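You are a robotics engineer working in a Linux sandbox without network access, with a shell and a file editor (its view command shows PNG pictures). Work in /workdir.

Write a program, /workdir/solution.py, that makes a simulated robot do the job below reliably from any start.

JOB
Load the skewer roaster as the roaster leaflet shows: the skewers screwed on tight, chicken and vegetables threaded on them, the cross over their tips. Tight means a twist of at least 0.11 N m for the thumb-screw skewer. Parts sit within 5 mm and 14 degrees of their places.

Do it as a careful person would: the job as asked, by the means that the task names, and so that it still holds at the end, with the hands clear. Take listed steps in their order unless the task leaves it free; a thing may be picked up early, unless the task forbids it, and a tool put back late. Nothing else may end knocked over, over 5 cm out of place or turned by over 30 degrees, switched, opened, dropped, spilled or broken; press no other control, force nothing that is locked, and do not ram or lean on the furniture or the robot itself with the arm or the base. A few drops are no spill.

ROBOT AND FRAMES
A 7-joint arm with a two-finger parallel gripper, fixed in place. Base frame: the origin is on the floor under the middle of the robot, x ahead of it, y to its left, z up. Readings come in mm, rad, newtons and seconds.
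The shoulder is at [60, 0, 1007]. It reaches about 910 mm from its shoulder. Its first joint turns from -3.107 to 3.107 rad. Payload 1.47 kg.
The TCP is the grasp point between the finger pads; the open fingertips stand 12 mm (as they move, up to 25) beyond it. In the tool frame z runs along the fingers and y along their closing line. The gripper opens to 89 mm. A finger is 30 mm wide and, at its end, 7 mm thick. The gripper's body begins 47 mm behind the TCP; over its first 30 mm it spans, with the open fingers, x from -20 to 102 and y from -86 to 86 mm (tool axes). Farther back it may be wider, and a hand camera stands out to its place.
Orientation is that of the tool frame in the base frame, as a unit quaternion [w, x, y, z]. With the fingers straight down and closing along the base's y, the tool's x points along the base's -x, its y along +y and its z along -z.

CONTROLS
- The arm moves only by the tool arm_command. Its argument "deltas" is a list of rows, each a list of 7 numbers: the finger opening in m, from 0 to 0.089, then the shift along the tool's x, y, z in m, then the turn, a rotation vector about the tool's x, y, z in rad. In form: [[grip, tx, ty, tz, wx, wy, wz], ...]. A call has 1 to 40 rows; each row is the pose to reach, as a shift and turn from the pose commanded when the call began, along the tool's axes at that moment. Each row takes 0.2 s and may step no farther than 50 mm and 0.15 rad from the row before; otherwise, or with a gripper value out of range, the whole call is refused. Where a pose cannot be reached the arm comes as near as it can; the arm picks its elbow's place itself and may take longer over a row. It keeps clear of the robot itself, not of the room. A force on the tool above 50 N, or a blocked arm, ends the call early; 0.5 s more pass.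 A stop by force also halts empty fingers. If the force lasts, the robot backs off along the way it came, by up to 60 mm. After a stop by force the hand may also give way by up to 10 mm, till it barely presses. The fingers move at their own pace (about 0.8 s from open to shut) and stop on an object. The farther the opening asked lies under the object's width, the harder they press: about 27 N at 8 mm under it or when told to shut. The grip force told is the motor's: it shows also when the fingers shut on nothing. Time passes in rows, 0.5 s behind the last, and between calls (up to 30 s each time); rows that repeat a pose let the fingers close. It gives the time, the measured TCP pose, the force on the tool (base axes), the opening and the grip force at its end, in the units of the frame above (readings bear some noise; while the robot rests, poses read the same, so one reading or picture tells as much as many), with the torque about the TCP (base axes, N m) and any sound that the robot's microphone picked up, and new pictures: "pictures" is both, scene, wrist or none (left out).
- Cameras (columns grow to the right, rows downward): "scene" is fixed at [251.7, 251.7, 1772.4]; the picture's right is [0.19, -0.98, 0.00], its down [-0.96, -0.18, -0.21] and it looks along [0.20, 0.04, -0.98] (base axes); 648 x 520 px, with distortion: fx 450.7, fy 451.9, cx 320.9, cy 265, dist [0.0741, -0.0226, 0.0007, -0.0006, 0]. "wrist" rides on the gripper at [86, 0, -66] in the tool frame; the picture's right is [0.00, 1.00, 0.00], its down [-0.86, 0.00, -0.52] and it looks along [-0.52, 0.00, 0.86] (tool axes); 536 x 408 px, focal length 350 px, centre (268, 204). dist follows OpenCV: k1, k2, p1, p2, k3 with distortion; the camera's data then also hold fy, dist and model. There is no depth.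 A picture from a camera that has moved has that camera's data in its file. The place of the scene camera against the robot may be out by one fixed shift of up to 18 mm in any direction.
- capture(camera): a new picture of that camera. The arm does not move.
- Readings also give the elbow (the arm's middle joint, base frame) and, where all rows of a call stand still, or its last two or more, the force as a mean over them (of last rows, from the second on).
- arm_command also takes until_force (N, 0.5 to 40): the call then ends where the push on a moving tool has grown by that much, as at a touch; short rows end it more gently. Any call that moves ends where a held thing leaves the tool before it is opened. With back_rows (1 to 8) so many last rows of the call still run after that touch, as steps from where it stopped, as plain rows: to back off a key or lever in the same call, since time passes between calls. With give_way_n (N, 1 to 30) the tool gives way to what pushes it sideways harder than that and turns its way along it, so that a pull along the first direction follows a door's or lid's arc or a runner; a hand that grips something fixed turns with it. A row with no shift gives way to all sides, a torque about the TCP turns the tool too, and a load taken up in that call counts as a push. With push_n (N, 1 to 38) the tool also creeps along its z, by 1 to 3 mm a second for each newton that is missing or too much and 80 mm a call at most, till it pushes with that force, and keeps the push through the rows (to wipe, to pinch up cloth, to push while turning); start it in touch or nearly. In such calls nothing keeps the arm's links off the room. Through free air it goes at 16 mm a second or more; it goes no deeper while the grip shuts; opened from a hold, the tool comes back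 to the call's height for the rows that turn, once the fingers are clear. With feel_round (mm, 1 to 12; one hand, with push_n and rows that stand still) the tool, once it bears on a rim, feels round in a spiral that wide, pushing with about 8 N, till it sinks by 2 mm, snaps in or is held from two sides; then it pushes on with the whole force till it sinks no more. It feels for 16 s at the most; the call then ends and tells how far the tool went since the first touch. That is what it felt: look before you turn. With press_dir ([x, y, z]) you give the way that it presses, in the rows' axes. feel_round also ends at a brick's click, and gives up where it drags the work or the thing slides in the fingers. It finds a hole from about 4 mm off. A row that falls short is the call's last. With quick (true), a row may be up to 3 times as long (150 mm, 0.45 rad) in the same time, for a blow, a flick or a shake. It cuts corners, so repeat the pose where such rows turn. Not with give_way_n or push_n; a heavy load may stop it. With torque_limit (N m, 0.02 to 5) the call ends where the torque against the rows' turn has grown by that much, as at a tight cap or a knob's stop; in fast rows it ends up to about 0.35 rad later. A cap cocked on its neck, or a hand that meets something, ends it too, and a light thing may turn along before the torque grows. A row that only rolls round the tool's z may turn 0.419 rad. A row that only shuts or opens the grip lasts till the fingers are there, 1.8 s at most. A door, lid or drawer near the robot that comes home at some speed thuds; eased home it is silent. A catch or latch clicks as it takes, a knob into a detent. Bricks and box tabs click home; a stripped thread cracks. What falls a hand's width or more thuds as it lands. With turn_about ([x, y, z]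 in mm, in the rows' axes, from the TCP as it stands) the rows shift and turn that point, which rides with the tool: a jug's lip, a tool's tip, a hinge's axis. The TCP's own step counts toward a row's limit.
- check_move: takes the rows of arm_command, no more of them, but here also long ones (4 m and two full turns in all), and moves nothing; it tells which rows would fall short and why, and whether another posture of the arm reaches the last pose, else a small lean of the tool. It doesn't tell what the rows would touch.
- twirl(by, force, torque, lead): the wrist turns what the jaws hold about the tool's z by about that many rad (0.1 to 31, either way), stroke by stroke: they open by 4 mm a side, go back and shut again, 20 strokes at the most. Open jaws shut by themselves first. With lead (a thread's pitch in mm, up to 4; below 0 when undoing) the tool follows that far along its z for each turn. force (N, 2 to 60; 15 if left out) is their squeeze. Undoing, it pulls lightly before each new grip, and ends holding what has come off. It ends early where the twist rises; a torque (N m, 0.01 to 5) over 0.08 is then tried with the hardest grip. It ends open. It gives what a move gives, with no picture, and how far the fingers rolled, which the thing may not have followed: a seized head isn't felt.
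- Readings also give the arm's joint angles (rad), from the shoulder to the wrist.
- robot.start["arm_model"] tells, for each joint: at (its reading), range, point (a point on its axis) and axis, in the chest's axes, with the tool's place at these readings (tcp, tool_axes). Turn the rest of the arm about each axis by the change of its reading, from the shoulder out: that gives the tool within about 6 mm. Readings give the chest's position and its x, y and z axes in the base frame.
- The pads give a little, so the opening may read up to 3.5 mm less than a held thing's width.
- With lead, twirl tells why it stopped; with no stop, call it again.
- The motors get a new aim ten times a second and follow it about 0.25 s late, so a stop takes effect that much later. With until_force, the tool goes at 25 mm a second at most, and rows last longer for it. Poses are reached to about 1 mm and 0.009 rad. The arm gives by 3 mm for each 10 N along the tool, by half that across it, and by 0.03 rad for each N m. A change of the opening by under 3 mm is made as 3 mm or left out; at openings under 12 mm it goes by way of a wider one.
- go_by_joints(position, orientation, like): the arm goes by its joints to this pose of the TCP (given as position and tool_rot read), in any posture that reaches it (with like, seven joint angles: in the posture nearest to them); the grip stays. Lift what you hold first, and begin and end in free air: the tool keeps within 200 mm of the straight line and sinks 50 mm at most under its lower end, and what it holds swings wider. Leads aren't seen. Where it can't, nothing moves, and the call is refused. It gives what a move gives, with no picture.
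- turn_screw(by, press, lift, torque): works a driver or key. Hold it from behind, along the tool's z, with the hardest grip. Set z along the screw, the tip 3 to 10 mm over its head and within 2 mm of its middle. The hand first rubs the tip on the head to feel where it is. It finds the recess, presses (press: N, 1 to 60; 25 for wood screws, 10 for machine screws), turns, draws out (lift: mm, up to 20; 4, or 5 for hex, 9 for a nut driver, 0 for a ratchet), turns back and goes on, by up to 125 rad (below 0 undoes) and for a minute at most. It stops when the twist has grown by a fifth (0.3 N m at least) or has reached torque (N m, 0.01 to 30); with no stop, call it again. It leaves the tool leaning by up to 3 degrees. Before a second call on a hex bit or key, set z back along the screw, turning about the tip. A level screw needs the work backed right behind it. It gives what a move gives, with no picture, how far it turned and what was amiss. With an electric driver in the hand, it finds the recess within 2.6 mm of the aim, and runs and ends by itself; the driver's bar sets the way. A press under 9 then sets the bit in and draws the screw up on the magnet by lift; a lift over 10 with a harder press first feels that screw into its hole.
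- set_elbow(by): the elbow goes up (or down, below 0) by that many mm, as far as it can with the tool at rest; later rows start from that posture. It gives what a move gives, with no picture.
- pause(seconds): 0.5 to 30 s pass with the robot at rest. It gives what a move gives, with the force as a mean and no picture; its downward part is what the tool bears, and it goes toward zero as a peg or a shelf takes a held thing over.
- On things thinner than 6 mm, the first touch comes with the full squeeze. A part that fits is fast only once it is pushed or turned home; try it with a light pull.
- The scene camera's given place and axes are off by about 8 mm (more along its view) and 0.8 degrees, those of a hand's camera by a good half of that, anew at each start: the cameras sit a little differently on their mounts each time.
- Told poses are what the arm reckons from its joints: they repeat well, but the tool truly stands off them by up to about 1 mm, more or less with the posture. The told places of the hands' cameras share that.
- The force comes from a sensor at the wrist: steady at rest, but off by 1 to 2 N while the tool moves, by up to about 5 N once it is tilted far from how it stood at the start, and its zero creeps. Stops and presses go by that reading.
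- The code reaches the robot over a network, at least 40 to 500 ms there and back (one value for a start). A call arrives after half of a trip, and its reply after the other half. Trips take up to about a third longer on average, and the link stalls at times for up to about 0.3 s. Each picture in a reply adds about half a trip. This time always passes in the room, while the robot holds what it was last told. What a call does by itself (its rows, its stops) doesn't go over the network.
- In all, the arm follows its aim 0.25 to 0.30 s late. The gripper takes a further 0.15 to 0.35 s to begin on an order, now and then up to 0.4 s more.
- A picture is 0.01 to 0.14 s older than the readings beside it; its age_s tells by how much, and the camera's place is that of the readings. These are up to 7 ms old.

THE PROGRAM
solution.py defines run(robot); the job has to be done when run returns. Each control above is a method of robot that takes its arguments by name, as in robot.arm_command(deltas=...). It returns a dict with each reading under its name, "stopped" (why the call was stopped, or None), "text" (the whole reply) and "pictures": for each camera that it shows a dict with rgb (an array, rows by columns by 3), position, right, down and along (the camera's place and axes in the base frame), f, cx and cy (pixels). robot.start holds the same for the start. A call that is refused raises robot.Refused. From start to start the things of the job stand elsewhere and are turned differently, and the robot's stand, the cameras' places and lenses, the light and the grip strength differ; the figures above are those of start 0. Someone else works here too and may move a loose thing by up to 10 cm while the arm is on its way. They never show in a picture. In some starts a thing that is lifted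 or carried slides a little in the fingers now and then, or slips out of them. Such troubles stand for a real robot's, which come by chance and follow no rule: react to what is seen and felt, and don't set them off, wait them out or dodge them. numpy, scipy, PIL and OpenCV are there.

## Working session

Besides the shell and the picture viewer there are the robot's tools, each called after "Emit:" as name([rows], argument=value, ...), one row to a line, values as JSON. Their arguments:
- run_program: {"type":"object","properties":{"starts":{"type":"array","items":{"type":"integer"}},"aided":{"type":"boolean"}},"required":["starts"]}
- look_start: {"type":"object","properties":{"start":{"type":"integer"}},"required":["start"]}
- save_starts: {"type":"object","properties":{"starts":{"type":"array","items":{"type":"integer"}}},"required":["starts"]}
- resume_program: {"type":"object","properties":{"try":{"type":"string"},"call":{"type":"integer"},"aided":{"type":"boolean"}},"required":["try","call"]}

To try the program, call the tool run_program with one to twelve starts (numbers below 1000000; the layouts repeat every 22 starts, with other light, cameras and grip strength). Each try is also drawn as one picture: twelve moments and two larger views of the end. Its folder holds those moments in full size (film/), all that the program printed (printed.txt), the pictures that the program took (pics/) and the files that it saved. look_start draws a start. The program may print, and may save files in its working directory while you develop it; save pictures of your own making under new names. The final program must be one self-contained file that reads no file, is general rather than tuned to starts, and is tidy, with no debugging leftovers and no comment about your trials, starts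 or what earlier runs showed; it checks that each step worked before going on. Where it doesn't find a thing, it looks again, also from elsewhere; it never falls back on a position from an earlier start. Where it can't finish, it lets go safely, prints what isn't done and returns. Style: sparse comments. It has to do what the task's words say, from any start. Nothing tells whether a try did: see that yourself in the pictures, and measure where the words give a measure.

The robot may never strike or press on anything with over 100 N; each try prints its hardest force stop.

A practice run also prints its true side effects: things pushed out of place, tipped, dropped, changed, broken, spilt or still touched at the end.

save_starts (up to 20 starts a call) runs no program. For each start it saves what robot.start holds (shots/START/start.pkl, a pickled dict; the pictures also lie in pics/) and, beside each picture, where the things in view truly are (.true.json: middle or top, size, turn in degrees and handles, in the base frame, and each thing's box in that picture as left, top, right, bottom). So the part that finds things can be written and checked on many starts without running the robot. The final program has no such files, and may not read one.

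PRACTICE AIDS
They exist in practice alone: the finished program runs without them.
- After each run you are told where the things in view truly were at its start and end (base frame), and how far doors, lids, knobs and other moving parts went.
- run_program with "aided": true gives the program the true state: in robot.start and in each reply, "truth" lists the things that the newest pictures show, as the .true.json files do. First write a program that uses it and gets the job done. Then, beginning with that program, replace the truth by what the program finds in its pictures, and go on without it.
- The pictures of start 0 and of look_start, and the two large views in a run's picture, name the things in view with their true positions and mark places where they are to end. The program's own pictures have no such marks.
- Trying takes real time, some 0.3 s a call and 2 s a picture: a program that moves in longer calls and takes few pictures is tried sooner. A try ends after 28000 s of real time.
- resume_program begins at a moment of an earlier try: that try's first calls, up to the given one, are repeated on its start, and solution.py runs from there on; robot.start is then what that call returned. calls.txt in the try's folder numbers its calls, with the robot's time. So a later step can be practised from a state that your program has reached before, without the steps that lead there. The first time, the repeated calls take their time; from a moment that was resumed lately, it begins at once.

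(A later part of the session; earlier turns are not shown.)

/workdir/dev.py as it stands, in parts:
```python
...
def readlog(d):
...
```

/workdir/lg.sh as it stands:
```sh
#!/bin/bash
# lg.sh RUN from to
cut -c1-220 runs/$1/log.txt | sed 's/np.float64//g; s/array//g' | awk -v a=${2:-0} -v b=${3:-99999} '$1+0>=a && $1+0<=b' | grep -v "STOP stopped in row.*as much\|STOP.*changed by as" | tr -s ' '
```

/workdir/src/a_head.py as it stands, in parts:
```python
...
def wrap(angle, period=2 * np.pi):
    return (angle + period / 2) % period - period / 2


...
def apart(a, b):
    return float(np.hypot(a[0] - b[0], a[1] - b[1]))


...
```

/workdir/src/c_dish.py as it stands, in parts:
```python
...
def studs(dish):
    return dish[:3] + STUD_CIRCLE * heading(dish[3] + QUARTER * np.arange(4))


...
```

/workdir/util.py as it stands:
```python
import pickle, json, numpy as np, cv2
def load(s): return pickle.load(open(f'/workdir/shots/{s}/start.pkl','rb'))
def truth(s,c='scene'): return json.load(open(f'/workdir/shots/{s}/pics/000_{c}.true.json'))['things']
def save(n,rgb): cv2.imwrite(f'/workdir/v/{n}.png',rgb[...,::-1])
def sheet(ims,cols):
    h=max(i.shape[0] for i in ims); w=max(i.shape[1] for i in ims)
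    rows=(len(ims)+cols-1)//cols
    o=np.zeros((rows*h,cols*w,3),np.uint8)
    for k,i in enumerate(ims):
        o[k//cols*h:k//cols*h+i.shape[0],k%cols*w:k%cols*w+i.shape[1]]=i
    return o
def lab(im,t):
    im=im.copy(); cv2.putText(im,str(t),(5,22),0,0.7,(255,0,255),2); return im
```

```bash
cd /workdir && cat src/i_job.py
```

```text
# ---------------------------------------------------------------- the job

# A part in the hand: as it stood, the grasp, and its foot in the tool frame.
Held = namedtuple("Held", "thing grasp foot")
NUT_GRIP, NUT_LEAN, NUT_SWEEP = np.array([-5.0, 0.0, 15.0]), -0.36, 0.55
STROKE, TIGHT = 5.0, 0.15
APPROACH = {"skewer": 24.0, "cross": 40.0, "chicken": 47.0, "pepper": 47.0, "courgette": 47.0}
GRIP = {"skewer": 0.0, "cross": 0.0, "chicken": 34.5, "pepper": 35.0, "courgette": 32.5}


def grasp_pose(thing, yaw, lean):
    """Puts the fingers' end edge on the part's axis, at a height that suits the part."""
    height = {"skewer": SKEWER_H - 38, "cross": 16, "chicken": 12}.get(thing.kind, 3.5)
    off_centre = -min(10.0, 25 * lean) if thing.kind in FOOD_H else 0.0
    tip = fingertip(36 if thing.kind in FOOD_H else 20)
    height += (15 + off_centre) * np.sin(lean)
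    return pose_with(np.array([off_centre, 0, tip]), thing.foot + height * UP, yaw, lean)


class Job:
    def __init__(self, robot):
        self.robot, self.arm = robot, Arm(robot)
        self.dish = self.back = self.held = self.dropped = None
        self.stacks = [[] for _ in range(4)]
        self.things, self.leaflet, self.bumps = [], [], []
        self.capped = False

    # What stands where

    @property
    def counter(self):
        return COUNTER_GUESS if self.dish is None else self.dish[2]

    def stack_height(self, stud):
        return WASHER_Z + sum(FOOD_H.get(kind, NUT_H) for kind in self.stacks[stud])

    def stack_posts(self, stud):
        place, stack = studs(self.dish)[stud], self.stacks[stud]
        if not stack:
            return []
        return [(*place[:2], ROD_R, place[2] + TIP_Z),
                (*place[:2], FOOD_R + 1.5 if stack[1:] else NUT_R, place[2] + self.stack_height(stud))]

    def obstacles(self, but=None):
        found = self.leaflet + [post for thing in self.things if thing is not but for post in posts(thing)]
        if self.dish is not None:
            found += [post for stud in range(4) for post in self.stack_posts(stud)]
            if self.capped:
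                found.append((*self.dish[:2], ARM_LENGTH, self.counter + self.stack_height(0) + CROSS_H))
        return found

    def tool_points(self):
        points = [hand_points(self.arm.opening)]
        if self.held:
            radius = cylinders(self.held.thing.kind)[0][0]
            points += [self.held.foot + circle(0, share * radius, 16).points @ self.held.grasp.axes for share in (0.4, 1)]
        return np.concatenate(points)

    # Moving and looking

    def travel(self, goal, **options):
        """Rises, crosses as low as the things on the way allow, and comes down on the goal."""
        arm, points = self.arm, self.tool_points()
        obstacles = self.obstacles() + [(0, 0, 1e4, self.counter + 20)]
        way = [arm.pose] + arm.way_to(goal, 28)
        heights = np.array([max(pose.position[2], clear_height(pose, points, obstacles)) for pose in way])
        rows = np.arange(len(way))
        heights = (heights - 25 * np.abs(rows[:, None] - rows)).max(1)

        def plumb(pose, start, end):
            return [pose.at_height(z) for z in np.linspace(start, end, int(np.ceil(abs(end - start) / 20)) + 1)[1:]]

        arm.go(plumb(way[0], way[0].position[2], heights[0])
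               + [pose.at_height(z) for pose, z in zip(way[1:], heights[1:])]
               + plumb(way[-1], heights[-1], goal.position[2]), **options)

    def look_at(self, point, distance, yaw, lean=0.0):
        points, obstacles = self.tool_points(), self.obstacles()
        for farther in (0, 30, 60, 100, 150):
            pose = self.arm.view_pose(point, distance + farther, yaw, lean)
            if clearance(pose, points, obstacles) > 15:
                break
        else:
            raise Trouble("there is no room to look")
        self.travel(pose, pictures="wrist")
        return self.view()

    def view(self):
        """The latest view, with a held part masked out."""
        view = self.arm.view()
        if self.held:
            foot = view.world(self.held.foot)
            for radius, height in cylinders(self.held.thing.kind):
                view.hide(np.concatenate([circle(foot + z * UP, radius + 2, 12).points for z in (-3, height)]))
        return view

    def look_around(self, point, distance, twists, lean=0.0):
        """Views of a point from several sides, beginning with the side that the camera is on."""
        twists = sorted(twists, reverse=bool(self.arm.reading["joint angles"][6] < 0))
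        return [self.look_at(point, distance, azimuth(point) + each, lean) for each in twists]

    def unwind(self):
        if abs(self.arm.reading["joint angles"][2]) > 1.1 and not self.held:
            self.travel(self.arm.view_pose(self.dish[:3], 380, self.arm.pose.yaw))
            self.arm.straighten()

    # Finding things

    def dish_candidates(self):
        ahead = at(SHOULDER + [450, 0, 0], self.counter)
        scene = Picture(self.robot.start["pictures"]["scene"])
        for picture in (View(self.robot.start, self.arm.mount), scene):
            place, score = find_rim(picture, self.counter, ahead, 500)
            if score > 0.25:
                yield at(place, self.counter)
        for around in (0, 0.7, -0.7, 1.4, -1.4):
            spot = at(SHOULDER + 520 * heading(around), self.counter)
            place, score = find_rim(self.look_at(spot, 450, around + 1.5, 0.3), self.counter, spot, 350)
            if score > 0.25:
                yield at(place, self.counter)

    def find_dish(self):
        self.arm.straighten()
        for centre in self.dish_candidates():
            side = -np.sign(self.arm.reading["joint angles"][6]) or 1
            views = [self.look_at(centre, distance, azimuth(centre) + side * wrist, lean)
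                     for distance, wrist, lean in ((330, 1.8, 0), (300, 0.6, 0.45), (260, -0.6, 0), (260, -1.8, 0))]
            place, _ = find_rim(views[0], self.counter, centre, 130)
            dish = calibrate(views, self.arm.mount, at(place, self.counter))
            note('dish', dish, self.arm.mount.true_place - self.arm.mount.place)  # dev
            if dish.support > 0.8:
                self.dish = dish.x
                return
        raise Trouble("the dish was not found")

    def roaster_outline(self, view, dish):
        edges = rim_outline(view, dish)
        for stud, place in enumerate(studs(dish)):
            if self.stacks[stud]:
                edges += rod_outline(view, place, low=self.stack_height(stud) + 4, high=TIP_Z - 7, count=12)
            else:
                edges += washer_outline(view, place)
        return edges

    def track_dish(self, view):
        """Refits the dish to a view from nearby; tells whether it is still about there."""
        dish = fit([view], self.roaster_outline, self.dish, (3, 3, 0.3, 0.03), (6, 3, 2))
        note('track', dish.x - self.dish, dish.support, dish.seen)  # dev
        if dish.support < 0.5 or dish.seen < 30:
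            return False
        self.dish = np.r_[dish.x[:2], self.counter, dish.x[3]]
        return True

    def find_dish_again(self):
        self.travel(self.arm.pose.at_height(self.counter + 260))
        views = self.look_around(self.dish[:3], 400, (-0.7, 0.7), 0.2)
        place, _ = find_rim(views[-1], self.counter, self.dish, 150)
        slack = (10, 10, 0.3, 0.2)
        x = fit(views, rim_outline, np.r_[place[:2], self.dish[2:]], slack, (10, 4)).x
        fits = [fit(views, self.roaster_outline, x + [0, 0, 0, yaw], slack, (6, 3, 2)) for yaw in np.arange(-0.75, 0.8, 0.125)]
        dish = max(fits, key=lambda each: each.support)
        note('dish again', dish.x - self.dish, dish.support)  # dev
        if dish.support < 0.6:
            raise Trouble("the dish is lost")
        self.dish = np.r_[dish.x[:2], self.counter, dish.x[3]]

    def register(self, views, centre, half, kind=None):
        """Adds the loose things that the views show to the known ones; returns them."""
        seen = locate_food(views, centre, half, self.counter)
        if kind in (None, "skewer") and not all(self.stacks):
            seen += locate_skewers(views, centre, half, self.counter)
        if kind in (None, "cross"):
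            seen += locate_cross(views, centre, half, self.counter)
        seen = [thing for thing in seen if all(apart(thing.foot, place) > 15 for place in studs(self.dish))]
        self.things = seen + [old for old in self.things if all(
            apart(old.foot, new.foot) > 20 and not old.kind == new.kind == "cross" for new in seen)]
        return seen

    def survey(self, spot, distance=400, lean=0.25):
        self.unwind()
        self.arm.opening = OPEN
        views = self.look_around(spot, distance, (-1.7, 0, 1.7), lean)
        seen = self.register(views, spot, 0.7 * distance)
        note('survey', spot, [t.kind[:2] for t in seen])  # dev
        return views

    def spots(self):
        around = azimuth(self.dish[:3]) if self.back is None else self.back
        spots = [self.dish[:3] + distance * heading(around + side * angle) for distance, angle in
                 ((290, QUARTER), (380, 1.0), (450, 1.75), (60, np.pi)) for side in (1, -1)]
        return spots[:-1]

    def take_stock(self):
        centre = self.dish[:3]
        left, right = self.spots()[:2]
        behind = centre + 150 * heading(azimuth(centre))
        views = self.survey(left) + [self.look_at(behind, 470, azimuth(centre) + 2.4, 0.1)] + self.survey(right)
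        foot, back, score = find_leaflet(views, behind, azimuth(centre))
        note('leaflet', foot, back, score)  # dev
        self.back = back if score > 0.4 else azimuth(centre)
        if score > 0.4:
            self.leaflet = leaflet_posts(foot, back)

    # Taking things

    def best_grasp(self, thing):
        """The cost and the pose of the freest and most upright grasp within reach."""
        points, obstacles = hand_points(APPROACH[thing.kind]), self.obstacles(but=thing)
        if thing.kind in ("chicken", "pepper"):
            yaws = thing.yaw + QUARTER * np.arange(4)
        else:
            yaws = azimuth(thing.foot) + np.arange(-2.4, 2.5, 0.2)
        options = [(np.inf, None)]
        for yaw in yaws:
            cost = sum(60 * np.cos(yaw - bump.yaw) ** 2 for bump in self.bumps_at(thing))
            for lean in np.arange(0, 0.91, 0.05):
                pose = grasp_pose(thing, yaw, lean)
                if reachable(pose) and reachable(pose.shifted(50 * UP)):
                    room = clearance(pose, points, obstacles)
                    if room > -3:
                        options.append((cost + 60 * lean + 2 * abs(twist(pose)) + 4 * max(10 - room, 0), pose))
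                    if room > 10:
                        break
        return min(options, key=lambda option: option[0])

    def bumps_at(self, thing):
        """The grasps on this thing in which the fingers came down on something."""
        return [bump for bump in self.bumps if apart(bump.position, thing.foot) < 25]

    def choose(self, kind):
        """The handiest known thing of a kind; looks round the counter if there is none."""
        if self.dropped:
            self.survey(self.dropped.foot, 330, 0.1)
            self.look_at(self.dropped.foot, 330, self.arm.pose.yaw, 0.5)
            note('DROPPED', self.dropped, [t for t in getattr(PX[0], 'truth', []) if self.dropped.kind in t['name'] and (apart(t['centre'], self.dropped.foot) < 60 or t['tilt'] > 5)])  # dev
            self.dropped = None
        spots = iter(self.spots())
        while True:
            options = [(self.best_grasp(thing)[0] + apart(thing.foot, self.dish) / 15
                        - 1000 * (apart(thing.foot, self.dish) < RIM_R), thing)
                       for thing in self.things if thing.kind == kind]
            cost, thing = min(options, key=lambda option: option[0], default=(np.inf, None))
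            if cost < np.inf:
                return thing
            spot = next(spots, None)
            if spot is None:
                raise Hopeless(f"no {kind} was found within reach")
            self.survey(spot)

    def confirm(self, thing, views):
        """The thing as these views show it."""
        self.things = [other for other in self.things if other is not thing]
        seen = self.register(views, thing.foot, 130, thing.kind)
        near = [other for other in seen if other.kind == thing.kind and apart(other.foot, thing.foot) < 12]
        if not near:
            raise Trouble(f"the {thing.kind} is not where it was")
        return near[0]

    def take(self, thing):
        arm, kind = self.arm, thing.kind
        self.unwind()
        arm.opening = OPEN
        middle = thing.foot + cylinders(kind)[-1][1] / 2 * UP
        views = self.look_around(middle, 200 if kind in FOOD_H else 260, (-0.7, 0.7))
        thing = self.confirm(thing, views)
        grasp = self.best_grasp(thing)[1]
        if grasp is None:
            raise Trouble(f"the {kind} cannot be grasped")
        arm.opening = APPROACH[kind]
        self.travel(grasp.shifted(45 * UP), pictures="wrist")
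        self.things = [other for other in self.things if other is not thing]
        thing = refine(thing, views + [self.view()])
        self.things.append(thing)
        grasp = grasp_pose(thing, grasp.yaw, grasp.lean)
        note('take', thing.foot, 'twist', twist(grasp), 'lean', grasp.lean, 'room', clearance(grasp, hand_points(APPROACH[kind]), self.obstacles(but=thing)), truth_error(thing))  # dev
        touched = arm.feel(grasp, 5, 5)
        if np.linalg.norm(arm.position - grasp.position) > (9 if self.bumps_at(thing) else 5):
            self.bumps.append(grasp.shifted(thing.foot - grasp.position))
            raise Trouble(f"the fingers do not get down round the {kind}")
        if touched:
            arm.move(arm.pose.shifted(2 * UP))
        arm.grip(GRIP[kind])
        if kind in FOOD_H and arm.squeeze < 2.5:
            arm.grip(GRIP[kind] - 3)
        note('grip', arm.width, arm.squeeze, arm.position - grasp.position)  # dev
        self.things.pop()
        self.held = Held(thing, grasp, (thing.foot - arm.position) @ tool_axes(arm.reading))
        self.check_grip()
        arm.move(grasp.shifted(8 * UP), 4, pictures="wrist")
        self.check_grip()
        self.in_hand(arm.view())

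    def holding(self):
        kind, width = self.held.thing.kind, self.arm.width
        if kind in FOOD_H:
            return self.arm.squeeze > 1
        return abs(width - 2 * (ROD_R if kind == "skewer" else KNOB_R)) < (2.5 if kind == "skewer" else 4)

    def check_grip(self):
        if not self.holding():
            raise Trouble(f"the {self.held.thing.kind} is not in the fingers")

    def in_hand(self, view, sliding=False):
        """Measures where the held part is, or only how far it has slid down; returns by how much that is off."""
        thing, grasp, local = self.held
        foot, yaw = view.world(local), thing.yaw + self.arm.pose.yaw - grasp.yaw
< truncated lines 307-322 >
...     return np.inf
        self.held = Held(thing, grasp, view.local(now))
        return np.linalg.norm(now - foot)

    def carrying(self, foot, yaw):
        """The pose that has the held part stand upright at foot, with the tool at this yaw."""
        return pose_with(self.held.foot, foot, yaw, self.held.grasp.lean)

    def let_go(self):
        arm, kind = self.arm, self.held.thing.kind
        arm.grip(APPROACH[kind])
        self.held = None
        arm.move(arm.pose.shifted(50 * UP), 15)

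    def set_down(self, foot, yaw):
        thing, grasp, _ = self.held
        self.travel(self.carrying(foot + 16 * UP, yaw))
        self.arm.feel(self.carrying(foot - 14 * UP, yaw), 1, 3)
        thing = Thing(thing.kind, at(self.arm.position + tool_axes(self.arm.reading) @ self.held.foot, foot[2]),
                      thing.yaw + yaw - grasp.yaw)
        self.let_go()
        self.things.append(thing)
        return thing

    def hover(self, pose_for):
        """Brings the held part over its place, and measures both from there."""
        for _ in range(3):
            self.travel(pose_for(), pictures="wrist")
            self.check_grip()
            if self.track_dish(self.view()):
                return self.in_hand(self.arm.view(), sliding=True)
            self.find_dish_again()
        raise Trouble("the dish does not stay in place")

    # Skewers

    def nut_pose(self, stud, yaw):
        return pose_with(NUT_GRIP, studs(self.dish)[stud] + (WASHER_Z + NUT_H - 4) * UP, yaw, NUT_LEAN)

    def nut_yaw(self, stud, others):
        """The yaw to begin tightening at, and how much room the hand has through the turn."""
        outward, places = self.dish[3] + stud * QUARTER, studs(self.dish)
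        obstacles = self.leaflet + [post for thing in self.things if thing.kind != "skewer" for post in posts(thing)]
        obstacles += [post for other in others for post in posts(Thing("skewer", places[other] + WASHER_Z * UP, 0))]
        options = [(-np.inf, outward)]
        for change in np.arange(-3.1, 3.2, 0.1):
            poses = [self.nut_pose(stud, outward + change + each) for each in (NUT_SWEEP / 2, 0, -NUT_SWEEP / 2)]
            if all(reachable(pose) and reachable(pose.shifted(115 * UP)) for pose in poses):
                room = min(clearance(pose, hand_points(40), obstacles) for pose in poses)
                options.append((min(room, 15) - 2 * abs(change), poses[0].yaw))
        return max(options)

    def skewer_order(self):
        """The order of the studs that leaves the hand most room at each nut; far from the skewers first."""
        rooms = {}

        def merit(order):
            for k, stud in enumerate(order):
                key = stud, frozenset(order[:k])
                if key not in rooms:
                    rooms[key] = self.nut_yaw(*key)[0]
            worst = min(rooms[stud, frozenset(order[:k])] for k, stud in enumerate(order))
            return min(worst, 8) + sum(k * places[stud] @ right for k, stud in enumerate(order)) / 200

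        places, right = studs(self.dish) - self.dish[:3], heading(self.back - QUARTER)
        return max(permutations(range(4)), key=merit)

    def screw_on(self, stud):
        self.take(self.choose("skewer"))
        if self.held.grasp.lean > 0:
            self.take(self.put_back())
        yaw = azimuth(studs(self.dish)[stud]) + STROKE / 2

        def over_stud(height):
            return self.carrying(studs(self.dish)[stud] + (STUD_Z + height) * UP, yaw)

        self.hover(lambda: over_stud(14))
        if not self.catch_thread(over_stud):
            if self.hover(lambda: over_stud(14)) > 1.5 or not self.catch_thread(over_stud):
                raise Trouble("the thread does not catch")
        self.held = None
        self.stacks[stud] = ["skewer"]
        self.arm.grip(14.0)

    def catch_thread(self, over_stud):
        """Sets the nut on the stud, turns it once, and pulls lightly to see whether it holds."""
        arm = self.arm
        arm.move(over_stud(3), 6)
        touched = arm.feel(over_stud(-5), 0.7, 2.5)
        note('stud', touched, arm.position - over_stud(0).position, self.held.foot)  # dev
        if not touched:
            raise Trouble("the nut does not meet the stud")
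        start = over_stud(0).at_height(arm.position[2] - 0.5)
        arm.follow([start] + rolled(start, 0, -STROKE) + rolled(start, -STROKE, -STROKE) * 2)
        before = arm.force()
        arm.feel(arm.pose.shifted(3 * UP), 0.7, 5)
        risen = arm.position[2] - start.position[2]
        note('pull', risen, before, arm.force())  # dev
        return risen < 1.7

    def run_down(self, stud):
        """Spins the skewer down by its rod, which slips in the fingers once the nut is seated."""
        arm, half = self.arm, STROKE / 2
        place = studs(self.dish)[stud]
        middle = grasp_pose(Thing("skewer", place + (STUD_Z - 1) * UP, 0), azimuth(place), 0.0)
        if np.linalg.norm(arm.position - middle.position) > 15:
            arm.opening = APPROACH["skewer"]
            self.travel(middle.shifted(50 * UP))
        arm.move(middle, 10)
        for _ in range(int((STUD_Z - WASHER_Z) / PITCH * 2 * np.pi / STROKE) + 1):
            lower = middle.shifted(-UP)
            back, forth = rolled(middle, 0, half), rolled(lower, half, -half)
            parts = ((back, 14.0), (back[-1:], 0.0), (rolled(lower, half, half) + forth, 0.0),
                     (forth[-1:], 14.0), (rolled(lower, -half, 0), 14.0))
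            stopped = arm.follow([pose for poses, _ in parts for pose in poses],
                                 [opening for poses, opening in parts for _ in poses])
            if stopped:
                raise Trouble("the arm was stopped: " + stopped)
            middle = lower
        arm.grip(APPROACH["skewer"])
        arm.move(arm.pose.shifted(50 * UP), 15)

    def torque_on_nut(self, stud, readings):
        """The clockwise torque that the sensor shows about the stud, as a mean of some readings."""
        values = []
        for _ in range(readings):
            self.arm.rest(1)
            lever = (self.arm.position - studs(self.dish)[stud]) / 1000
            values.append(self.arm.reading["torque"][2] + np.cross(lever, self.arm.force())[2])
        return np.mean(values)

    def tighten(self, stud):
        arm = self.arm
        arm.opening = 40.0
        for _ in range(3):
            room, yaw = self.nut_yaw(stud, [other for other in range(4) if other != stud and self.stacks[other]])
            if room < -6:
                raise Trouble("there is no room to grip the nut")
            self.travel(self.nut_pose(stud, yaw).shifted(115 * UP), pictures="wrist")
            if self.track_dish(self.view()):
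                break
            self.find_dish_again()
        else:
            raise Trouble("the dish does not stay in place")
        arm.move(self.nut_pose(stud, yaw).shifted(115 * UP))
        tight = any(self.turn_nut(stud, yaw) for _ in range(8))
        arm.move(arm.pose.shifted(115 * UP), 20)
        if not tight:
            raise Trouble("the skewer is not tight")

    def turn_nut(self, stud, yaw):
        """One pull on the nut; tells whether it has come tight."""
        arm = self.arm
        if arm.feel(self.nut_pose(stud, yaw), 5, 5):
            raise Trouble("the fingers met something over the nut")
        zero = self.torque_on_nut(stud, 3)
        arm.grip(0.0)
        if abs(arm.width - 2 * NUT_R) > 3.5:
            raise Trouble("the nut is not in the fingers")
        torque, past = 0.0, 0
        log = []  # dev
        for turned in np.linspace(0, NUT_SWEEP, 8)[1:]:
            arm.follow([self.nut_pose(stud, yaw - turned)])
            if torque < TIGHT:
                torque = self.torque_on_nut(stud, 1) - zero
                if torque > TIGHT - 0.02:
                    torque = (torque + 2 * (self.torque_on_nut(stud, 2) - zero)) / 3
                log.append(round(torque, 3))  # dev
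            else:
                past += 1
                if past == 2:
                    break
        arm.grip(40.0)
        creep = max(self.torque_on_nut(stud, 3) - zero, 0)
        note('tighten', twist(arm.pose), turned, np.array(log), 'zero', zero, 'creep', creep)  # dev
        return torque >= TIGHT and torque - creep >= TIGHT - 0.025

    # Food

    def placing_yaw(self, foot, part_yaw):
        """The tool's yaw that sets the held part square with part_yaw, with most room."""
        thing, grasp, _ = self.held
        points = hand_points(APPROACH[thing.kind])
        obstacles = [post for post in self.obstacles() if apart(post, foot) > 5]
        options = []
        for yaw in grasp.yaw + part_yaw - thing.yaw + QUARTER * np.arange(4):
            pose = self.carrying(foot, yaw)
            if reachable(pose) and reachable(pose.at_height(self.counter + TIP_Z + 70)):
                options.append((min(clearance(pose, points, obstacles), 8) - 2 * abs(twist(pose)), yaw))
        if not options:
            raise Trouble(f"the {thing.kind}'s place is out of reach")
        return max(options)[1]

    def slip_on(self, pose_at, seat, lowest):
        """Lowers the held part over the tips; pose_at(height) has its foot that far over them."""
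        arm = self.arm

        def sink(height, step):
            return arm.sink(pose_at(height).position[2], step)

        for ahead in (0, -3, 3):
            if ahead and self.hover(lambda: pose_at(32)) > 3:
                break
            arm.move(pose_at(3).shifted(ahead * heading(pose_at(0).yaw)), 10)
            if sink(-11, 1) or sink(-11, 1):
                fast = max(lowest, seat + 4)
                if fast < -13 and not (sink(fast, 3) or sink(fast, 2)):
                    break
                if lowest < fast:
                    sink(lowest, 1)
                note('down', arm.position - pose_at(seat).position, 'lowest', lowest - seat, 'twist', twist(arm.pose))  # dev
                return
            note('blocked', ahead, arm.position - pose_at(0).position)  # dev
        raise Trouble(f"the {self.held.thing.kind} does not go down over the tip")

    def thread(self, stud, kind):
        arm = self.arm
        self.take(self.choose(kind))
        seat = self.stack_height(stud) - TIP_Z
        yaw = self.placing_yaw(studs(self.dish)[stud] + (TIP_Z + max(seat, -60)) * UP, self.dish[3] + QUARTER / 2)

        def over_tip(height):
            return self.carrying(studs(self.dish)[stud] + (TIP_Z + height) * UP, yaw)

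        self.hover(lambda: over_tip(32))
        points, rods = hand_points(GRIP[kind]), [self.stack_posts(each)[0] for each in range(4)]
        body = points[points[:, 2] < -40]
        tips = [(x, y, 10, top) for x, y, _, top in rods]
        lowest = next((height for height in np.arange(seat - 4, -11) if clearance(over_tip(height), body, tips) > 2.5), -11)
        self.slip_on(over_tip, seat, lowest)
        self.let_go()
        self.stacks[stud].append(kind)
        top = studs(self.dish)[stud] + self.stack_height(stud) * UP
        view = self.look_at(top, 230, yaw)
        shows = food_kind(view.sample(view.rgb, top_face(top)))
        if shows != kind:
            self.stacks[stud].pop()
            raise Trouble(f"the {kind} does not show on its skewer")

    # The cross

    def cap(self):
        self.take(self.choose("cross"))
        seat = self.stack_height(0) - TIP_Z
        first = self.placing_yaw(self.dish[:3] + (TIP_Z + seat) * UP, self.dish[3])

        def over_tips(height):
            thing, grasp, _ = self.held
            yaw = first + wrap(grasp.yaw + self.dish[3] - thing.yaw - first, QUARTER)
            return self.carrying(self.dish[:3] + (TIP_Z + height) * UP, yaw)

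        self.hover(lambda: over_tips(14))
        self.slip_on(over_tips, seat, seat - 5)
        self.let_go()
        self.capped = True
        self.arm.opening = OPEN
        views = self.look_around(self.dish[:3] + 100 * UP, 260, (-0.8, 0.8))
        goal = self.dish + [0, 0, self.stack_height(0) + PLATE_H, 0]
        cross = fit_cross(views, goal)
        note('cross', cross.x - goal, cross.support)  # dev
        if cross.support < 0.5 or np.abs(cross.x - goal)[:3].max() > 4:
            raise Trouble("the cross does not sit on the skewers")

    # The whole

    def put_back(self):
        """Sets a held skewer down in the middle of the dish, anything else where it came from."""
        thing, grasp, _ = self.held
        if thing.kind == "skewer":
            return self.set_down(self.dish[:3] + DISH_FLOOR * UP, azimuth(self.dish[:3]))
        return self.set_down(thing.foot, grasp.yaw)

    def recover(self):
        """Leaves the hand empty and over the things."""
        arm = self.arm
        for _ in range(2):
            if self.held and self.holding():
                with suppress(Trouble):
                    self.put_back()
        if self.held:
            self.dropped = Thing(self.held.thing.kind, at(arm.position, self.counter), 0.0)
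            self.held = None
        if arm.opening < arm.width + 4:
            arm.grip(min(arm.width + 10, OPEN))
        for _ in range(2):
            with suppress(Trouble):
                return arm.move(arm.pose.at_height(max(arm.position[2], self.counter + 175)), 20)

    def attempt(self, step, *arguments):
        for tries_left in range(7, -1, -1):
            try:
                checkpoint(self, step.__name__, arguments)  # dev
                return step(*arguments)
            except Trouble as trouble:
                note('TROUBLE', trouble)  # dev
                self.recover()
                if isinstance(trouble, Hopeless) or not tries_left:
                    raise

    def find_everything(self):
        self.attempt(self.find_dish)
        self.attempt(self.take_stock)

    def fit_skewers(self):
        for stud in self.skewer_order():
            for step in (self.screw_on, self.run_down, self.tighten):
                self.attempt(step, stud)

    def thread_chicken(self):
        for stud in range(4):
            self.attempt(self.thread, stud, "chicken")

    def thread_vegetables(self):
        front_right = int(round(wrap(self.back - 1.5 * QUARTER - self.dish[3]) / QUARTER))
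        for stud in range(4):
            self.attempt(self.thread, stud, "courgette" if (stud - front_right) % 2 else "pepper")

    def fit_cross(self):
        self.attempt(self.cap)


def run(robot):
    job = Job(robot)
    steps = [("finding the parts", job.find_everything), ("the skewers", job.fit_skewers),
             ("the first chicken", job.thread_chicken), ("the vegetables", job.thread_vegetables),
             ("the second chicken", job.thread_chicken), ("the cross", job.fit_cross)]
    for index, (_, step) in enumerate(steps):
        try:
            step()
        except Trouble as trouble:
            print(f"Stopped, since {trouble}. Not done: {', '.join(name for name, _ in steps[index:])}.")
            return
    print("The roaster is loaded.")
```

```bash
cd /workdir && sed -n 300,328p src/i_job.py; cat src/d_steel.py; cat harness.py; cat dev.py; cat t13.py; cat edit.py
```

```text
        if not self.holding():
            raise Trouble(f"the {self.held.thing.kind} is not in the fingers")

    def in_hand(self, view, sliding=False):
        """Measures where the held part is, or only how far it has slid down; returns by how much that is off."""
        thing, grasp, local = self.held
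        foot, yaw = view.world(local), thing.yaw + self.arm.pose.yaw - grasp.yaw
        if thing.kind == "skewer":
            result = fit([view], lambda view, x: rod_outline(view, x, high=66) + nut_outline(view, x),
                         foot, (0.01, 0.01, 5) if sliding else (3, 3, 0.01), (12, 4, 2))
            now = result.x
        elif thing.kind == "cross":
            result = fit([view], lambda view, x: plate_outline(x[:3], turn(x[4] * view.tool[:, 1]) @ turn(x[3] * UP)),
                         np.r_[foot + PLATE_H * UP, yaw, 0], (3, 3, 3, 0.05, 0.05), (10, 4, 2))
            now = result.x[:3] - PLATE_H * UP
            thing = thing._replace(yaw=thing.yaw + result.x[3] - yaw)
        else:
            rise = (FOOD_H[thing.kind] - HOLE_SUNK) * UP
            result = fit_hole([view], foot + rise, (0.01, 0.01, 5) if sliding else (0.6, 0.6, 1))
            now = result.x - rise
        note('in hand', int(sliding), view.local(now) - local, result.x[3:], result.support, 'grip', self.arm.width, self.arm.squeeze, truth_in_hand(view, thing.kind, now))  # dev
        if result.support < 0.4:
            return np.inf
        self.held = Held(thing, grasp, view.local(now))
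        return np.linalg.norm(now - foot)

    def carrying(self, foot, yaw):
        """The pose that has the held part stand upright at foot, with the tool at this yaw."""
        return pose_with(self.held.foot, foot, yaw, self.held.grasp.lean)
# ---------------------------------------------------------------- skewers and the cross

def upright_edges(view):
    """From 0 to 1: how clearly each pixel lies on an edge that is upright in the room."""
    rows, columns = np.indices(view.grey.shape)
    points = view.place + 300 * view.ray(np.stack([columns, rows], -1))
    up = unit(view.project(points + UP) - view.project(points))
    dx, dy = view.slopes
    across = np.abs(dx * up[..., 1:] - dy * up[..., :1]).max(2)
    along = np.abs(dx * up[..., :1] + dy * up[..., 1:]).max(2)
    return cv2.dilate(np.clip((across - 2 * along) / 0.04, 0, 1).astype(np.float32), np.ones((2, 2)))


def find_rods(views, centre, half, floor):
    """Feet of upright skewers: places over which several views show both flanks of a rod."""
    grid = ground(centre, half, 1.5, floor)
    total, weight = np.zeros((2,) + grid.shape[:2])
    for view in views:
        edges = upright_edges(view)
        side = ROD_R * unit(np.cross(grid - view.place, UP))
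        aside = np.linalg.norm((grid - view.place)[..., :2], axis=-1) > 25
        for height in np.linspace(NUT_H + 8, SKEWER_H - 10, 7):
            points = grid + height * UP
            shown = view.shows(points) & aside
            total += shown * np.minimum(view.sample(edges, points + side), view.sample(edges, points - side))
            weight += shown
    return peaks(total / np.maximum(weight, 14), grid, 0.4, 24, 12)


def rod_outline(view, foot, axis=UP, low=NUT_H + 5, high=SKEWER_H - 8, count=16):
    return flanks(view, foot + low * axis, foot + high * axis, ROD_R, count)


def nut_outline(view, foot, axes=np.eye(3)):
    axis = axes[:, 2]
    top, bottom = circle(foot + NUT_H * axis, NUT_R - 0.2, 24, axes), circle(foot, NUT_R - 0.2, 24, axes)
    return [top, bottom._replace(shown=(unit(view.place - foot) * bottom.out).sum(1) > 0.1)] + flanks(
        view, foot + 3 * axis, foot + (NUT_H - 3) * axis, NUT_R - 0.2, 4)


def fit_skewer(views, foot):
    """Where an upright skewer's foot stands."""
    x = fit(views, rod_outline, foot, (5, 5, 0.01), (4, 2)).x
    return fit(views, lambda view, x: rod_outline(view, x) + nut_outline(view, x), x, (5, 5, 5), (4, 2))


def locate_skewers(views, centre, half, counter):
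    fits = [fit_skewer(views, foot) for foot, _ in find_rods(views, centre, half, counter + TRAY_FLOOR)]
    return [Thing("skewer", each.x, 0.0) for each in fits if each.support > 0.72 and each.seen > 80]


def plate_outline(top, axes):
    """The cross's flat part: the sides and ends of its arms, and their eyes."""
    edges = []
    for k in range(4):
        along, across = heading(k * QUARTER) @ axes.T, heading((k + 1) * QUARTER) @ axes.T
        end = top + ARM_LENGTH * along
        edges += [line(top + 22 * along + side * ARM_HALF * across, end - 2 * along + side * ARM_HALF * across,
                       10, side * across) for side in (-1, 1)]
        edges += [line(end - 7 * across, end + 7 * across, 4, along), circle(top + STUD_CIRCLE * along, EYE_R, 12, axes)]
    return edges


def knob_outline(top, axes):
    return [circle(top + (CROSS_H - PLATE_H - 0.3) * axes[:, 2], KNOB_R, 24, axes)]


def find_knobs(views, centre, half, floor):
    """Places at the height of the cross's knob where the views agree on a circle of its size."""
    step = 1.5
    grid = ground(centre, half + KNOB_R, step, floor + CROSS_H)
    score = 0
    for angle in np.arange(0, np.pi, np.pi / 8):
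        clear = sum(clearness(view, grid, heading(angle + QUARTER)) for view in views)
        shift = np.round(KNOB_R / step * heading(angle)[1::-1]).astype(int)
        score = score + np.minimum(np.roll(clear, shift, (0, 1)), np.roll(clear, -shift, (0, 1)))
    return [at(place, floor + PLATE_H) for place, _ in peaks(score, grid, 0, 12, 10)]


def find_cross(views, centre, half, floor):
    """The place and yaw at which the cross's outline shows best."""
    yaws = np.radians(np.arange(0, 90, 2))
    outlines = [plate_outline(np.zeros(3), turn(yaw * UP)) + 3 * knob_outline(np.zeros(3), np.eye(3)) for yaw in yaws]
    points, along = (np.array([np.concatenate([edge[k] for edge in edges]) for edges in outlines]) for k in (0, 1))
    options = []
    for top in find_knobs(views, centre, half, floor):
        score = sum(np.sqrt(clearness(view, top + points, along)).mean(1) for view in views)
        options.append((score.max(), np.r_[top, yaws[score.argmax()]]))
    return [cross for _, cross in sorted(options, key=lambda option: -option[0])[:2]]


def fit_cross(views, cross):
    """The middle of the plate's top and its yaw."""
    return fit(views, lambda view, x: plate_outline(x[:3], turn(x[3] * UP)), cross, (5, 5, 1, 0.1), (6, 3, 2))


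def locate_cross(views, centre, half, counter):
    fits = [fit_cross(views, cross) for cross in find_cross(views, centre, half, counter + TRAY_FLOOR)]
    found = sorted((each for each in fits if each.support > 0.68 and each.seen > 100), key=lambda each: -each.support)
    return [Thing("cross", each.x[:3] - PLATE_H * UP, each.x[3]) for each in found[:1]]




# ======== dev harness
import pickle, traceback, time as _time
np.set_printoptions(suppress=True, linewidth=200, precision=2)
_LOG = open('log.txt', 'w')
class Proxy:
    def __init__(self, robot):
        self.robot = robot; self.start = robot.start; self.Refused = robot.Refused; self.n = 0
        self.out = open('log.pkl', 'wb'); self.keep('start', {}, robot.start)
    def keep(self, name, kw, r):
        d = {k: v for k, v in r.items() if k != 'pictures'}
        d['pictures'] = {c: {k: v for k, v in p.items() if k != 'rgb'} for c, p in (r.get('pictures') or {}).items()}
        d['n'] = self.n; d['call'] = name; d['kw'] = {k: (v[-1], len(v)) if k == 'deltas' else v for k, v in kw.items()}; d['tag'] = TAG[0]
        pickle.dump(d, self.out); self.out.flush(); self.last = r
        if r.get('truth'): self.truth = r['truth']
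        if r.get('stopped'): note('STOP', r['stopped'][:70])
        for l in r.get('text', '').split('\n'):
            if 'sound' in l or 'heard' in l or 'thud' in l: note('SOUND', l)
    def __getattr__(self, name):
        def f(**kw):
            r = getattr(self.robot, name)(**kw); self.n += 1; self.keep(name, kw, r); return r
        return f
TAG = ['']; PX = [None]
def note(*a):
    print(PX[0].n if PX[0] else 0, *[round(float(x), 3) if isinstance(x, (float, np.floating)) else x for x in a], file=_LOG, flush=True)
_run = run
def run(robot):
    PX[0] = Proxy(robot); t = _time.process_time()
    try: _run(PX[0])
    except Exception: note(traceback.format_exc()); print(traceback.format_exc()[-600:])
    note('END calls', PX[0].n, 'sim', PX[0].last['time'], 'cpu', _time.process_time() - t)
def truth_error(thing):
    T = [t for t in getattr(PX[0], 'truth', []) if thing.kind in t['name']]
    if not T: return ''
    t = min(T, key=lambda t: apart(t['centre'], thing.foot))
    return 'ERR %s %.0f' % (thing.foot - at(t['centre'], t['foot_top_z'][0]), np.degrees(wrap(thing.yaw - np.radians(t['yaw']), QUARTER)))
def truth_in_hand(view, kind, foot):
    T = [t for t in (PX[0].last.get('truth') or []) if kind in t['name']]
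    if not T: return ''
    t = min(T, key=lambda t: np.linalg.norm(t['centre'] - foot))
    return 'TRUE %s tilt %s' % ((np.array(t['centre']) - t['size'][2] / 2 * UP - foot) @ view.tool, t.get('tilt'))

def checkpoint(job, name, arguments):
    TAG[0] = name; note('==', name, *arguments)
    state = {k: v for k, v in vars(job).items() if k not in ('robot', 'arm')}
    state['things'] = [tuple(t) for t in job.things]; state['bumps'] = [tuple(b) for b in job.bumps]
    state['dropped'] = job.dropped and tuple(job.dropped); state['held'] = None
    with open('states.pkl', 'ab') as f: pickle.dump((PX[0].n, name, arguments, state, vars(job.arm.mount), job.arm.opening), f)
def restore(robot, run_name, call):
    f = open('/workdir/runs/%s/states.pkl' % run_name, 'rb')
    while True:
        n, name, arguments, state, mount, opening = pickle.load(f)
        if n == call: break
    if 'wrist' not in (robot.start.get('pictures') or {}):
        robot.start = robot.arm_command(deltas=[[opening / 1000, 0, 0, 0, 0, 0, 0]], pictures='both')
    job = Job(robot); vars(job).update(state); vars(job.arm.mount).update(mount); job.arm.opening = opening
    job.things = [Thing(*t) for t in job.things]; job.bumps = [Pose(*b) for b in job.bumps]
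    job.dropped = job.dropped and Thing(*job.dropped)
    return job
import pickle,numpy as np,cv2,time,glob
from util import save,sheet,lab
np.set_printoptions(suppress=True,linewidth=200,precision=2)
exec(''.join(open(f).read() for f in sorted(glob.glob('/workdir/src/*.py'))))
def draw(view,edges,z=3,box=None):
    im=cv2.resize(view.rgb.astype(np.uint8),None,fx=z,fy=z,interpolation=cv2.INTER_CUBIC)
    U=[]
    for e in edges:
        uv=(view.project(e.points)+.5)*z-.5; sh=np.broadcast_to(e.shown,len(uv)); U.append(uv)
        for p,s in zip(uv,sh):
            if s: cv2.circle(im,(int(p[0]*8),int(p[1]*8)),8,(0,255,0),-1,cv2.LINE_AA,3)
    if box:
        U=np.concatenate(U); c=(U.min(0)+U.max(0))/2; im=cv2.getRectSubPix(im,box,tuple(map(float,c)))
    return im
def setup(d):
    T,L=pickle.load(open(f'/workdir/runs/{d}/log.pkl','rb')); m=Mount(L[0]); V=[View(l,m) for l in L]
    for v,l in zip(V,L): v.tag=l['tag']
    B=[v for v in V if v.tag=='base']; c=find_rim(B[0],740,B[0].tcp,200)[0]
    r=calibrate([B[i] for i in (0,1,2,4)],m,at(c,740)); return T,V,m,r
def readlog(d):
    L=[]; f=open(f'/workdir/runs/{d}/log.pkl','rb')
    while True:
        try: L.append(pickle.load(f))
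        except EOFError: break
    for c in ('wrist','scene'):
        fs=sorted(glob.glob(f'/workdir/runs/{d}/pics/*_{c}.png'),key=lambda f:int(f.split('/')[-1].split('_')[0])); ls=[l for l in L if c in l['pictures']]
        for l,f in zip(ls[::-1],fs[::-1]): l['pictures'][c]['file']=f
    return L
def full(d,l):
    l=dict(l); l['pictures']={c:dict(p,rgb=cv2.imread(p['file'])[...,::-1].copy()) for c,p in l['pictures'].items()}; return l
def data(d):
    L=readlog(d); m=Mount(L[0]); V=[]
    for l in L[1:]:
        if 'wrist' in l['pictures']:
            v=View(full(d,l),m); v.tag=l['tag']; v.n=l['n']; v.truth=l.get('truth'); V.append(v)
    B=[v for v in V if v.tag=='base'][:4]; c=find_rim(B[0],740,B[0].tcp,200)[0]
    r=calibrate(B,m,at(c,740)); T={}
    for l in L:
        for t in l.get('truth') or []: T[t['name'],tuple(t['centre'])]=t
    return list(T.values()),V,m,r
def note(*a): pass
def lastviews(d,L,m,lo,hi):
    """views of calls lo..hi, keeping the last of each redo group"""
    ls=[l for l in L[lo:hi+1] if 'wrist' in l['pictures']]
    keep=[l for l,k in zip(ls,ls[1:]+[None]) if k is None or np.linalg.norm(np.subtract(k['position'],l['position']))>8 or abs(np.dot(k['tool_rot'],l['tool_rot']))<0.999]
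    V=[]
    for l in keep:
        v=View(full(d,l),m); v.n=l['n']; v.truth=l.get('truth'); V.append(v)
    return V
def marks(d,word): return [int(t.split()[0]) for t in open(f'/workdir/runs/{d}/log.txt') if word in t and t[0].isdigit()]
def base(d):
    L=readlog(d); m=Mount(L[0]); n=marks(d,' dish Fit')[0]
    B=lastviews(d,L,m,1,n)[-4:]; c=find_rim(B[0],740,B[0].on_level(B[0].middle,740),130)[0]
    return L,m,calibrate(B,m,at(c,740))
from dev import *
import re,sys
for d in sorted(glob.glob('runs/%s_start*'%sys.argv[1])):
    d=d[5:]; L=readlog(d); txt=open(f'runs/{d}/log.txt').read()
    dish=np.array(re.findall(r'-?\d+\.\d*',[t for t in txt.split('\n') if ' dish Fit' in t][-1])[:4],float); dy=np.degrees(dish[3])+45
    o=[]
    for b in txt.split('== ')[1:]:
        if not b.startswith('thread') or ' down ' not in b: continue
        s,kind=int(b.split()[1]),b.split()[2]
        if kind=='courgette': continue
        err=re.search(r'ERR \[.*?\] (\S+)',b)[1]; n=int(re.search(r'(\d+) down',b)[1]); p=studs(dish)[s]
        def yaw(ls,z=None):
            for l in ls:
                if 'wrist' in l['pictures']:
                    T=[k for k in l.get('truth') or [] if kind in k['name'] and apart(k['centre'],p)<6 and (z is None or abs(k['centre'][2]-z)<3)]
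                    if T: k=max(T,key=lambda k:k['centre'][2]); return wrap(k['yaw']-dy,90),k['centre'][2]
            return np.nan,0
        a,_=yaw(L[n:n-8:-1]); b_,z=yaw(L[n+1:n+8]); c,_=yaw(L[::-1],z)
        if max(abs(a),abs(b_),abs(c))>=8: o.append('%s%d@%d err%s hover%.0f after%.0f end%.0f'%(kind[:2],z,n,err,a,b_,c))
    print(d[4:],'; '.join(o))
def sub(path, old, new, count=1):
    s = open('/workdir/' + path).read()
    assert s.count(old) >= 1, (path, old[:60])
    assert count != 1 or s.count(old) == 1, ('twice', path, old[:60])
    open('/workdir/' + path, 'w').write(s.replace(old, new))
def between(path, start, end, new):
    s = open('/workdir/' + path).read()
    a = s.index(start); b = s.index(end, a + 1) if end else len(s)
    open('/workdir/' + path, 'w').write(s[:a] + new + s[b:])
```

```bash
cd /workdir && ls runs | tail -30; ls runs/019_start58 2>/dev/null | head -20; ls start0 start0/pics; nproc
```

```text
015_start0
016_start13
016_start18
016_start2
016_start8
017_start2
017_start41
017_start42
017_start43
017_start45
017_start47
017_start48
017_start49
017_start50
017_start51
017_start53
017_start54
018_start54
019_start2
019_start42
019_start45
019_start49
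019_start50
019_start51
019_start53
019_start54
019_start55
019_start56
019_start58
019_start59
calls.txt
film
film.png
log.pkl
log.txt
pics
printed.txt
solution.py
states.pkl
start0:
pics

start0/pics:
000_scene.json
000_scene.png
000_wrist.json
000_wrist.png
2
```

View /workdir/runs/019_start53/film.png

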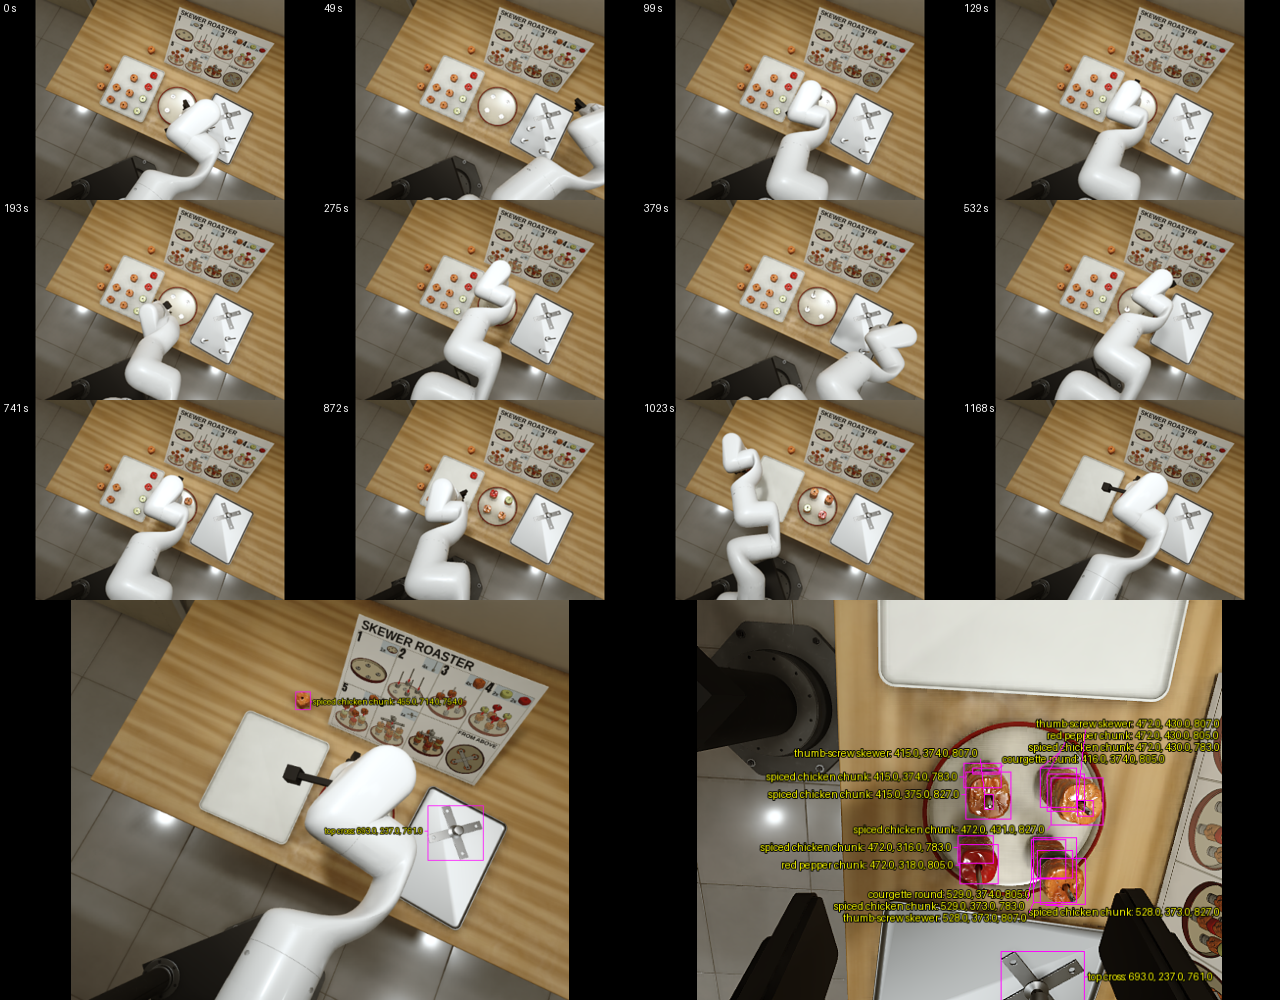

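```bash
cd /workdir && python t13.py 019; ls shots | head -50; cat shots/0/*.true.json 2>/dev/null | head -c 2500
```

```text
start2 ch783@270 err-6 hover6 after8 end12; ch783@285 err-6 hover7 after8 end8; ch827@386 err-4 hover4 after4 end26
start42 ch783@301 err-9 hover9 after10 end10
start45 
start49 ch783@318 err-3 hover8 after11 end11
start50 ch783@292 err-11 hover11 after13 end13
start51 
start53 ch783@248 err-8 hover8 after6 end6
start54 ch783@277 err1 hover-1 after-17 end-17
start55 
start56 
start58 ch783@296 err3 hover-2 after-9 end-8; ch827@385 err-2 hover4 after4 end-15
start59 
0
1
10
11
12
13
14
15
16
17
18
19
2
20
21
22
23
24
25
26
27
28
29
3
30
31
32
33
34
35
36
37
38
39
4
5
6
7
8
9
```

```bash
cd /workdir && cat > t14.py <<'EOF'
from dev import *
import re,sys
d=sys.argv[1]; n0=int(sys.argv[2]); z=float(sys.argv[3])
L=readlog(d); txt=open(f'runs/{d}/log.txt').read()
dish=np.array(re.findall(r'-?\d+\.\d*',[t for t in txt.split('\n') if ' dish Fit' in t][-1])[:4],float); dy=np.degrees(dish[3])+45
last=None
for l in L[n0:]:
    if 'wrist' in l['pictures']:
        o=[]
        for p in studs(dish):
            T=[k for k in l.get('truth') or [] if 'chicken' in k['name'] and apart(k['centre'],p)<6 and abs(k['centre'][2]-z)<4]
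            o.append('%.0f/%s'%(wrap(T[0]['yaw']-dy,90),T[0]['tilt']) if T else '-')
        if o!=last and set(o)!={'-'}: print(l['n'],l['tag'],o)
        last=o
EOF
python t14.py 019_start2 380 827; ./lg.sh 019_start2 375 470; python t14.py 019_start58 380 827
```

```text
389 thread ['4/0', '-', '-', '-']
403 thread ['4/0', '-1/0', '-', '-']
417 thread ['4/0', '-1/0', '1/0', '-']
434 thread ['4/0', '-1/0', '1/0', '-1/0']
449 cap ['26/0', '-1/0', '1/0', '-1/0']
375 == thread 0 chicken
378 refine [ 0.08 -0.07 -0.25] 0.967 0.9 20
378 take [303.18 394.7 743.36] twist -0.569 lean 0.0 room 21.66 ERR [ 0.18 -0.3 -0.64] -4
380 grip 36.7 7.7 [ 0.02 0.8 -0.19]
381 in hand 0 [-0.09 -0.37 -0.37] [] 0.5 grip 36.7 7.2 TRUE [-1.02 -0.6 -0.79] tilt 0
382 track [-0.1 0.11 0.05 0. ] 0.874 182
382 in hand 1 [-0. -0. -0.23] [] 0.6 grip 36.7 7.8 TRUE [-0.63 0.15 -0.43] tilt 0
386 down [0.54 0.5 0.7 ] lowest -4.0 twist 0.29
389 == thread 1 chicken
392 refine [0. 0.17 0.21] 1.0 1.0 20
392 take [341.31 447.01 743.51] twist -0.729 lean 0.0 room 18.808 ERR [ 0.31 0.01 -0.49] 1
394 grip 36.4 10.7 [-0.91 -0.51 -0.14]
395 in hand 0 [-0.06 0.27 -0.28] [] 0.8 grip 36.7 9.2 TRUE [-1.23 -0.35 -0.66] tilt 0
396 track [-0.1 0.33 -0.03 0. ] 0.864 213
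396 in hand 1 [ 0. -0. -0.09] [] 0.65 grip 36.7 8.6 TRUE [-0.48 -0.41 0.34] tilt 0
400 down [0.3 0.54 0.72] lowest -4.0 twist 0.359
403 == thread 2 chicken
406 refine [ 0.08 0.08 -0.07] 0.983 1.0 20
406 take [320.56 524.66 738.87] twist -0.76 lean 0.0 room 114.653 ERR [ 0.56 -0.34 -1.13] -1
408 grip 36.7 8.7 [-0.06 0.04 1.01]
409 in hand 0 [-0.1 -0.08 -0.4 ] [] 0.8 grip 36.7 8.8 TRUE [-0.42 0.42 -0.8 ] tilt 0
410 track [ 0.12 -0.04 -0.15 -0. ] 0.75 224
410 in hand 1 [-0. -0. -0.07] [] 0.8 grip 36.7 8.2 TRUE [-0.21 -0.33 -0.69] tilt 0
414 down [0.17 0.17 0.07] lowest -4.0 twist 0.488
417 == thread 3 chicken
419 redo [-1.57 0.17 -0.23] 0.002
421 refine [ 0.04 -0.02 1.35] 0.867 1.0 20
421 take [570.91 598.03 736.97] twist 0.744 lean 0.5 room 14.646 ERR [ 0.91 0.03 -3.03] 1
423 grip 36.7 7.9 [ 0.49 -0.09 0.38]
424 in hand 0 [-0.05 0.32 -0.34] [] 0.7 grip 36.7 8.6 TRUE [ 2.2 -0.12 -2.01] tilt 0
425 track [ 0.49 -0.09 0.16 -0.02] 0.842 120
425 in hand 1 [-0.08 0. 0.16] [] 0.85 grip 36.7 8.3 TRUE [ 1.58 -0.65 -2.87] tilt 0
426 redo [0.85 0.21 0.33] 0.004
430 down [ 0.15 0.01 -2.17] lowest -4.0 twist 0.432
432 redo [-0.1 0. -1.1] 0.003
434 == cap
437 redo [ 0.25 0.6 -0.87] 0.003
438 refine [ 0.1 -0.11 -0.34] 0.922 0.92 138
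438 take [832.87 103.58 743.52] twist 0.0 lean 0.3 room 50.254 ERR [ 0.87 -0.42 -0.48] -45
440 grip 24.5 27.4 [0.14 0.1 0.47]
441 in hand 0 [-0.22 -0.08 -0.2 ] [ 1.54 -0.01] 0.897 grip 24.5 28.0 TRUE [-0.58 0.03 -0.38] tilt 0
442 track [-0.39 -0.54 -0.02 0. ] 1.0 36
442 in hand 1 [ 0.12 0.01 -0.23] [ 1.56 -0.01] 0.897 grip 24.5 27.4 TRUE [-0.8 -0.19 -0.61] tilt 0
446 down [ 0.41 -0.61 -0.67] lowest -5.0 twist -0.247
450 cross [ 0.75 -0.45 0.27 0. ] 0.91
450 END calls 450 sim 1225.5 cpu 42.342
380 thread ['2/0', '-', '-', '-']
388 thread ['2/0', '4/0', '-', '-']
402 thread ['2/0', '4/0', '-1/0', '-']
421 thread ['2/0', '4/0', '-1/0', '2/0']
435 cap ['2/0', '-15/0', '-1/0', '4/0']
```

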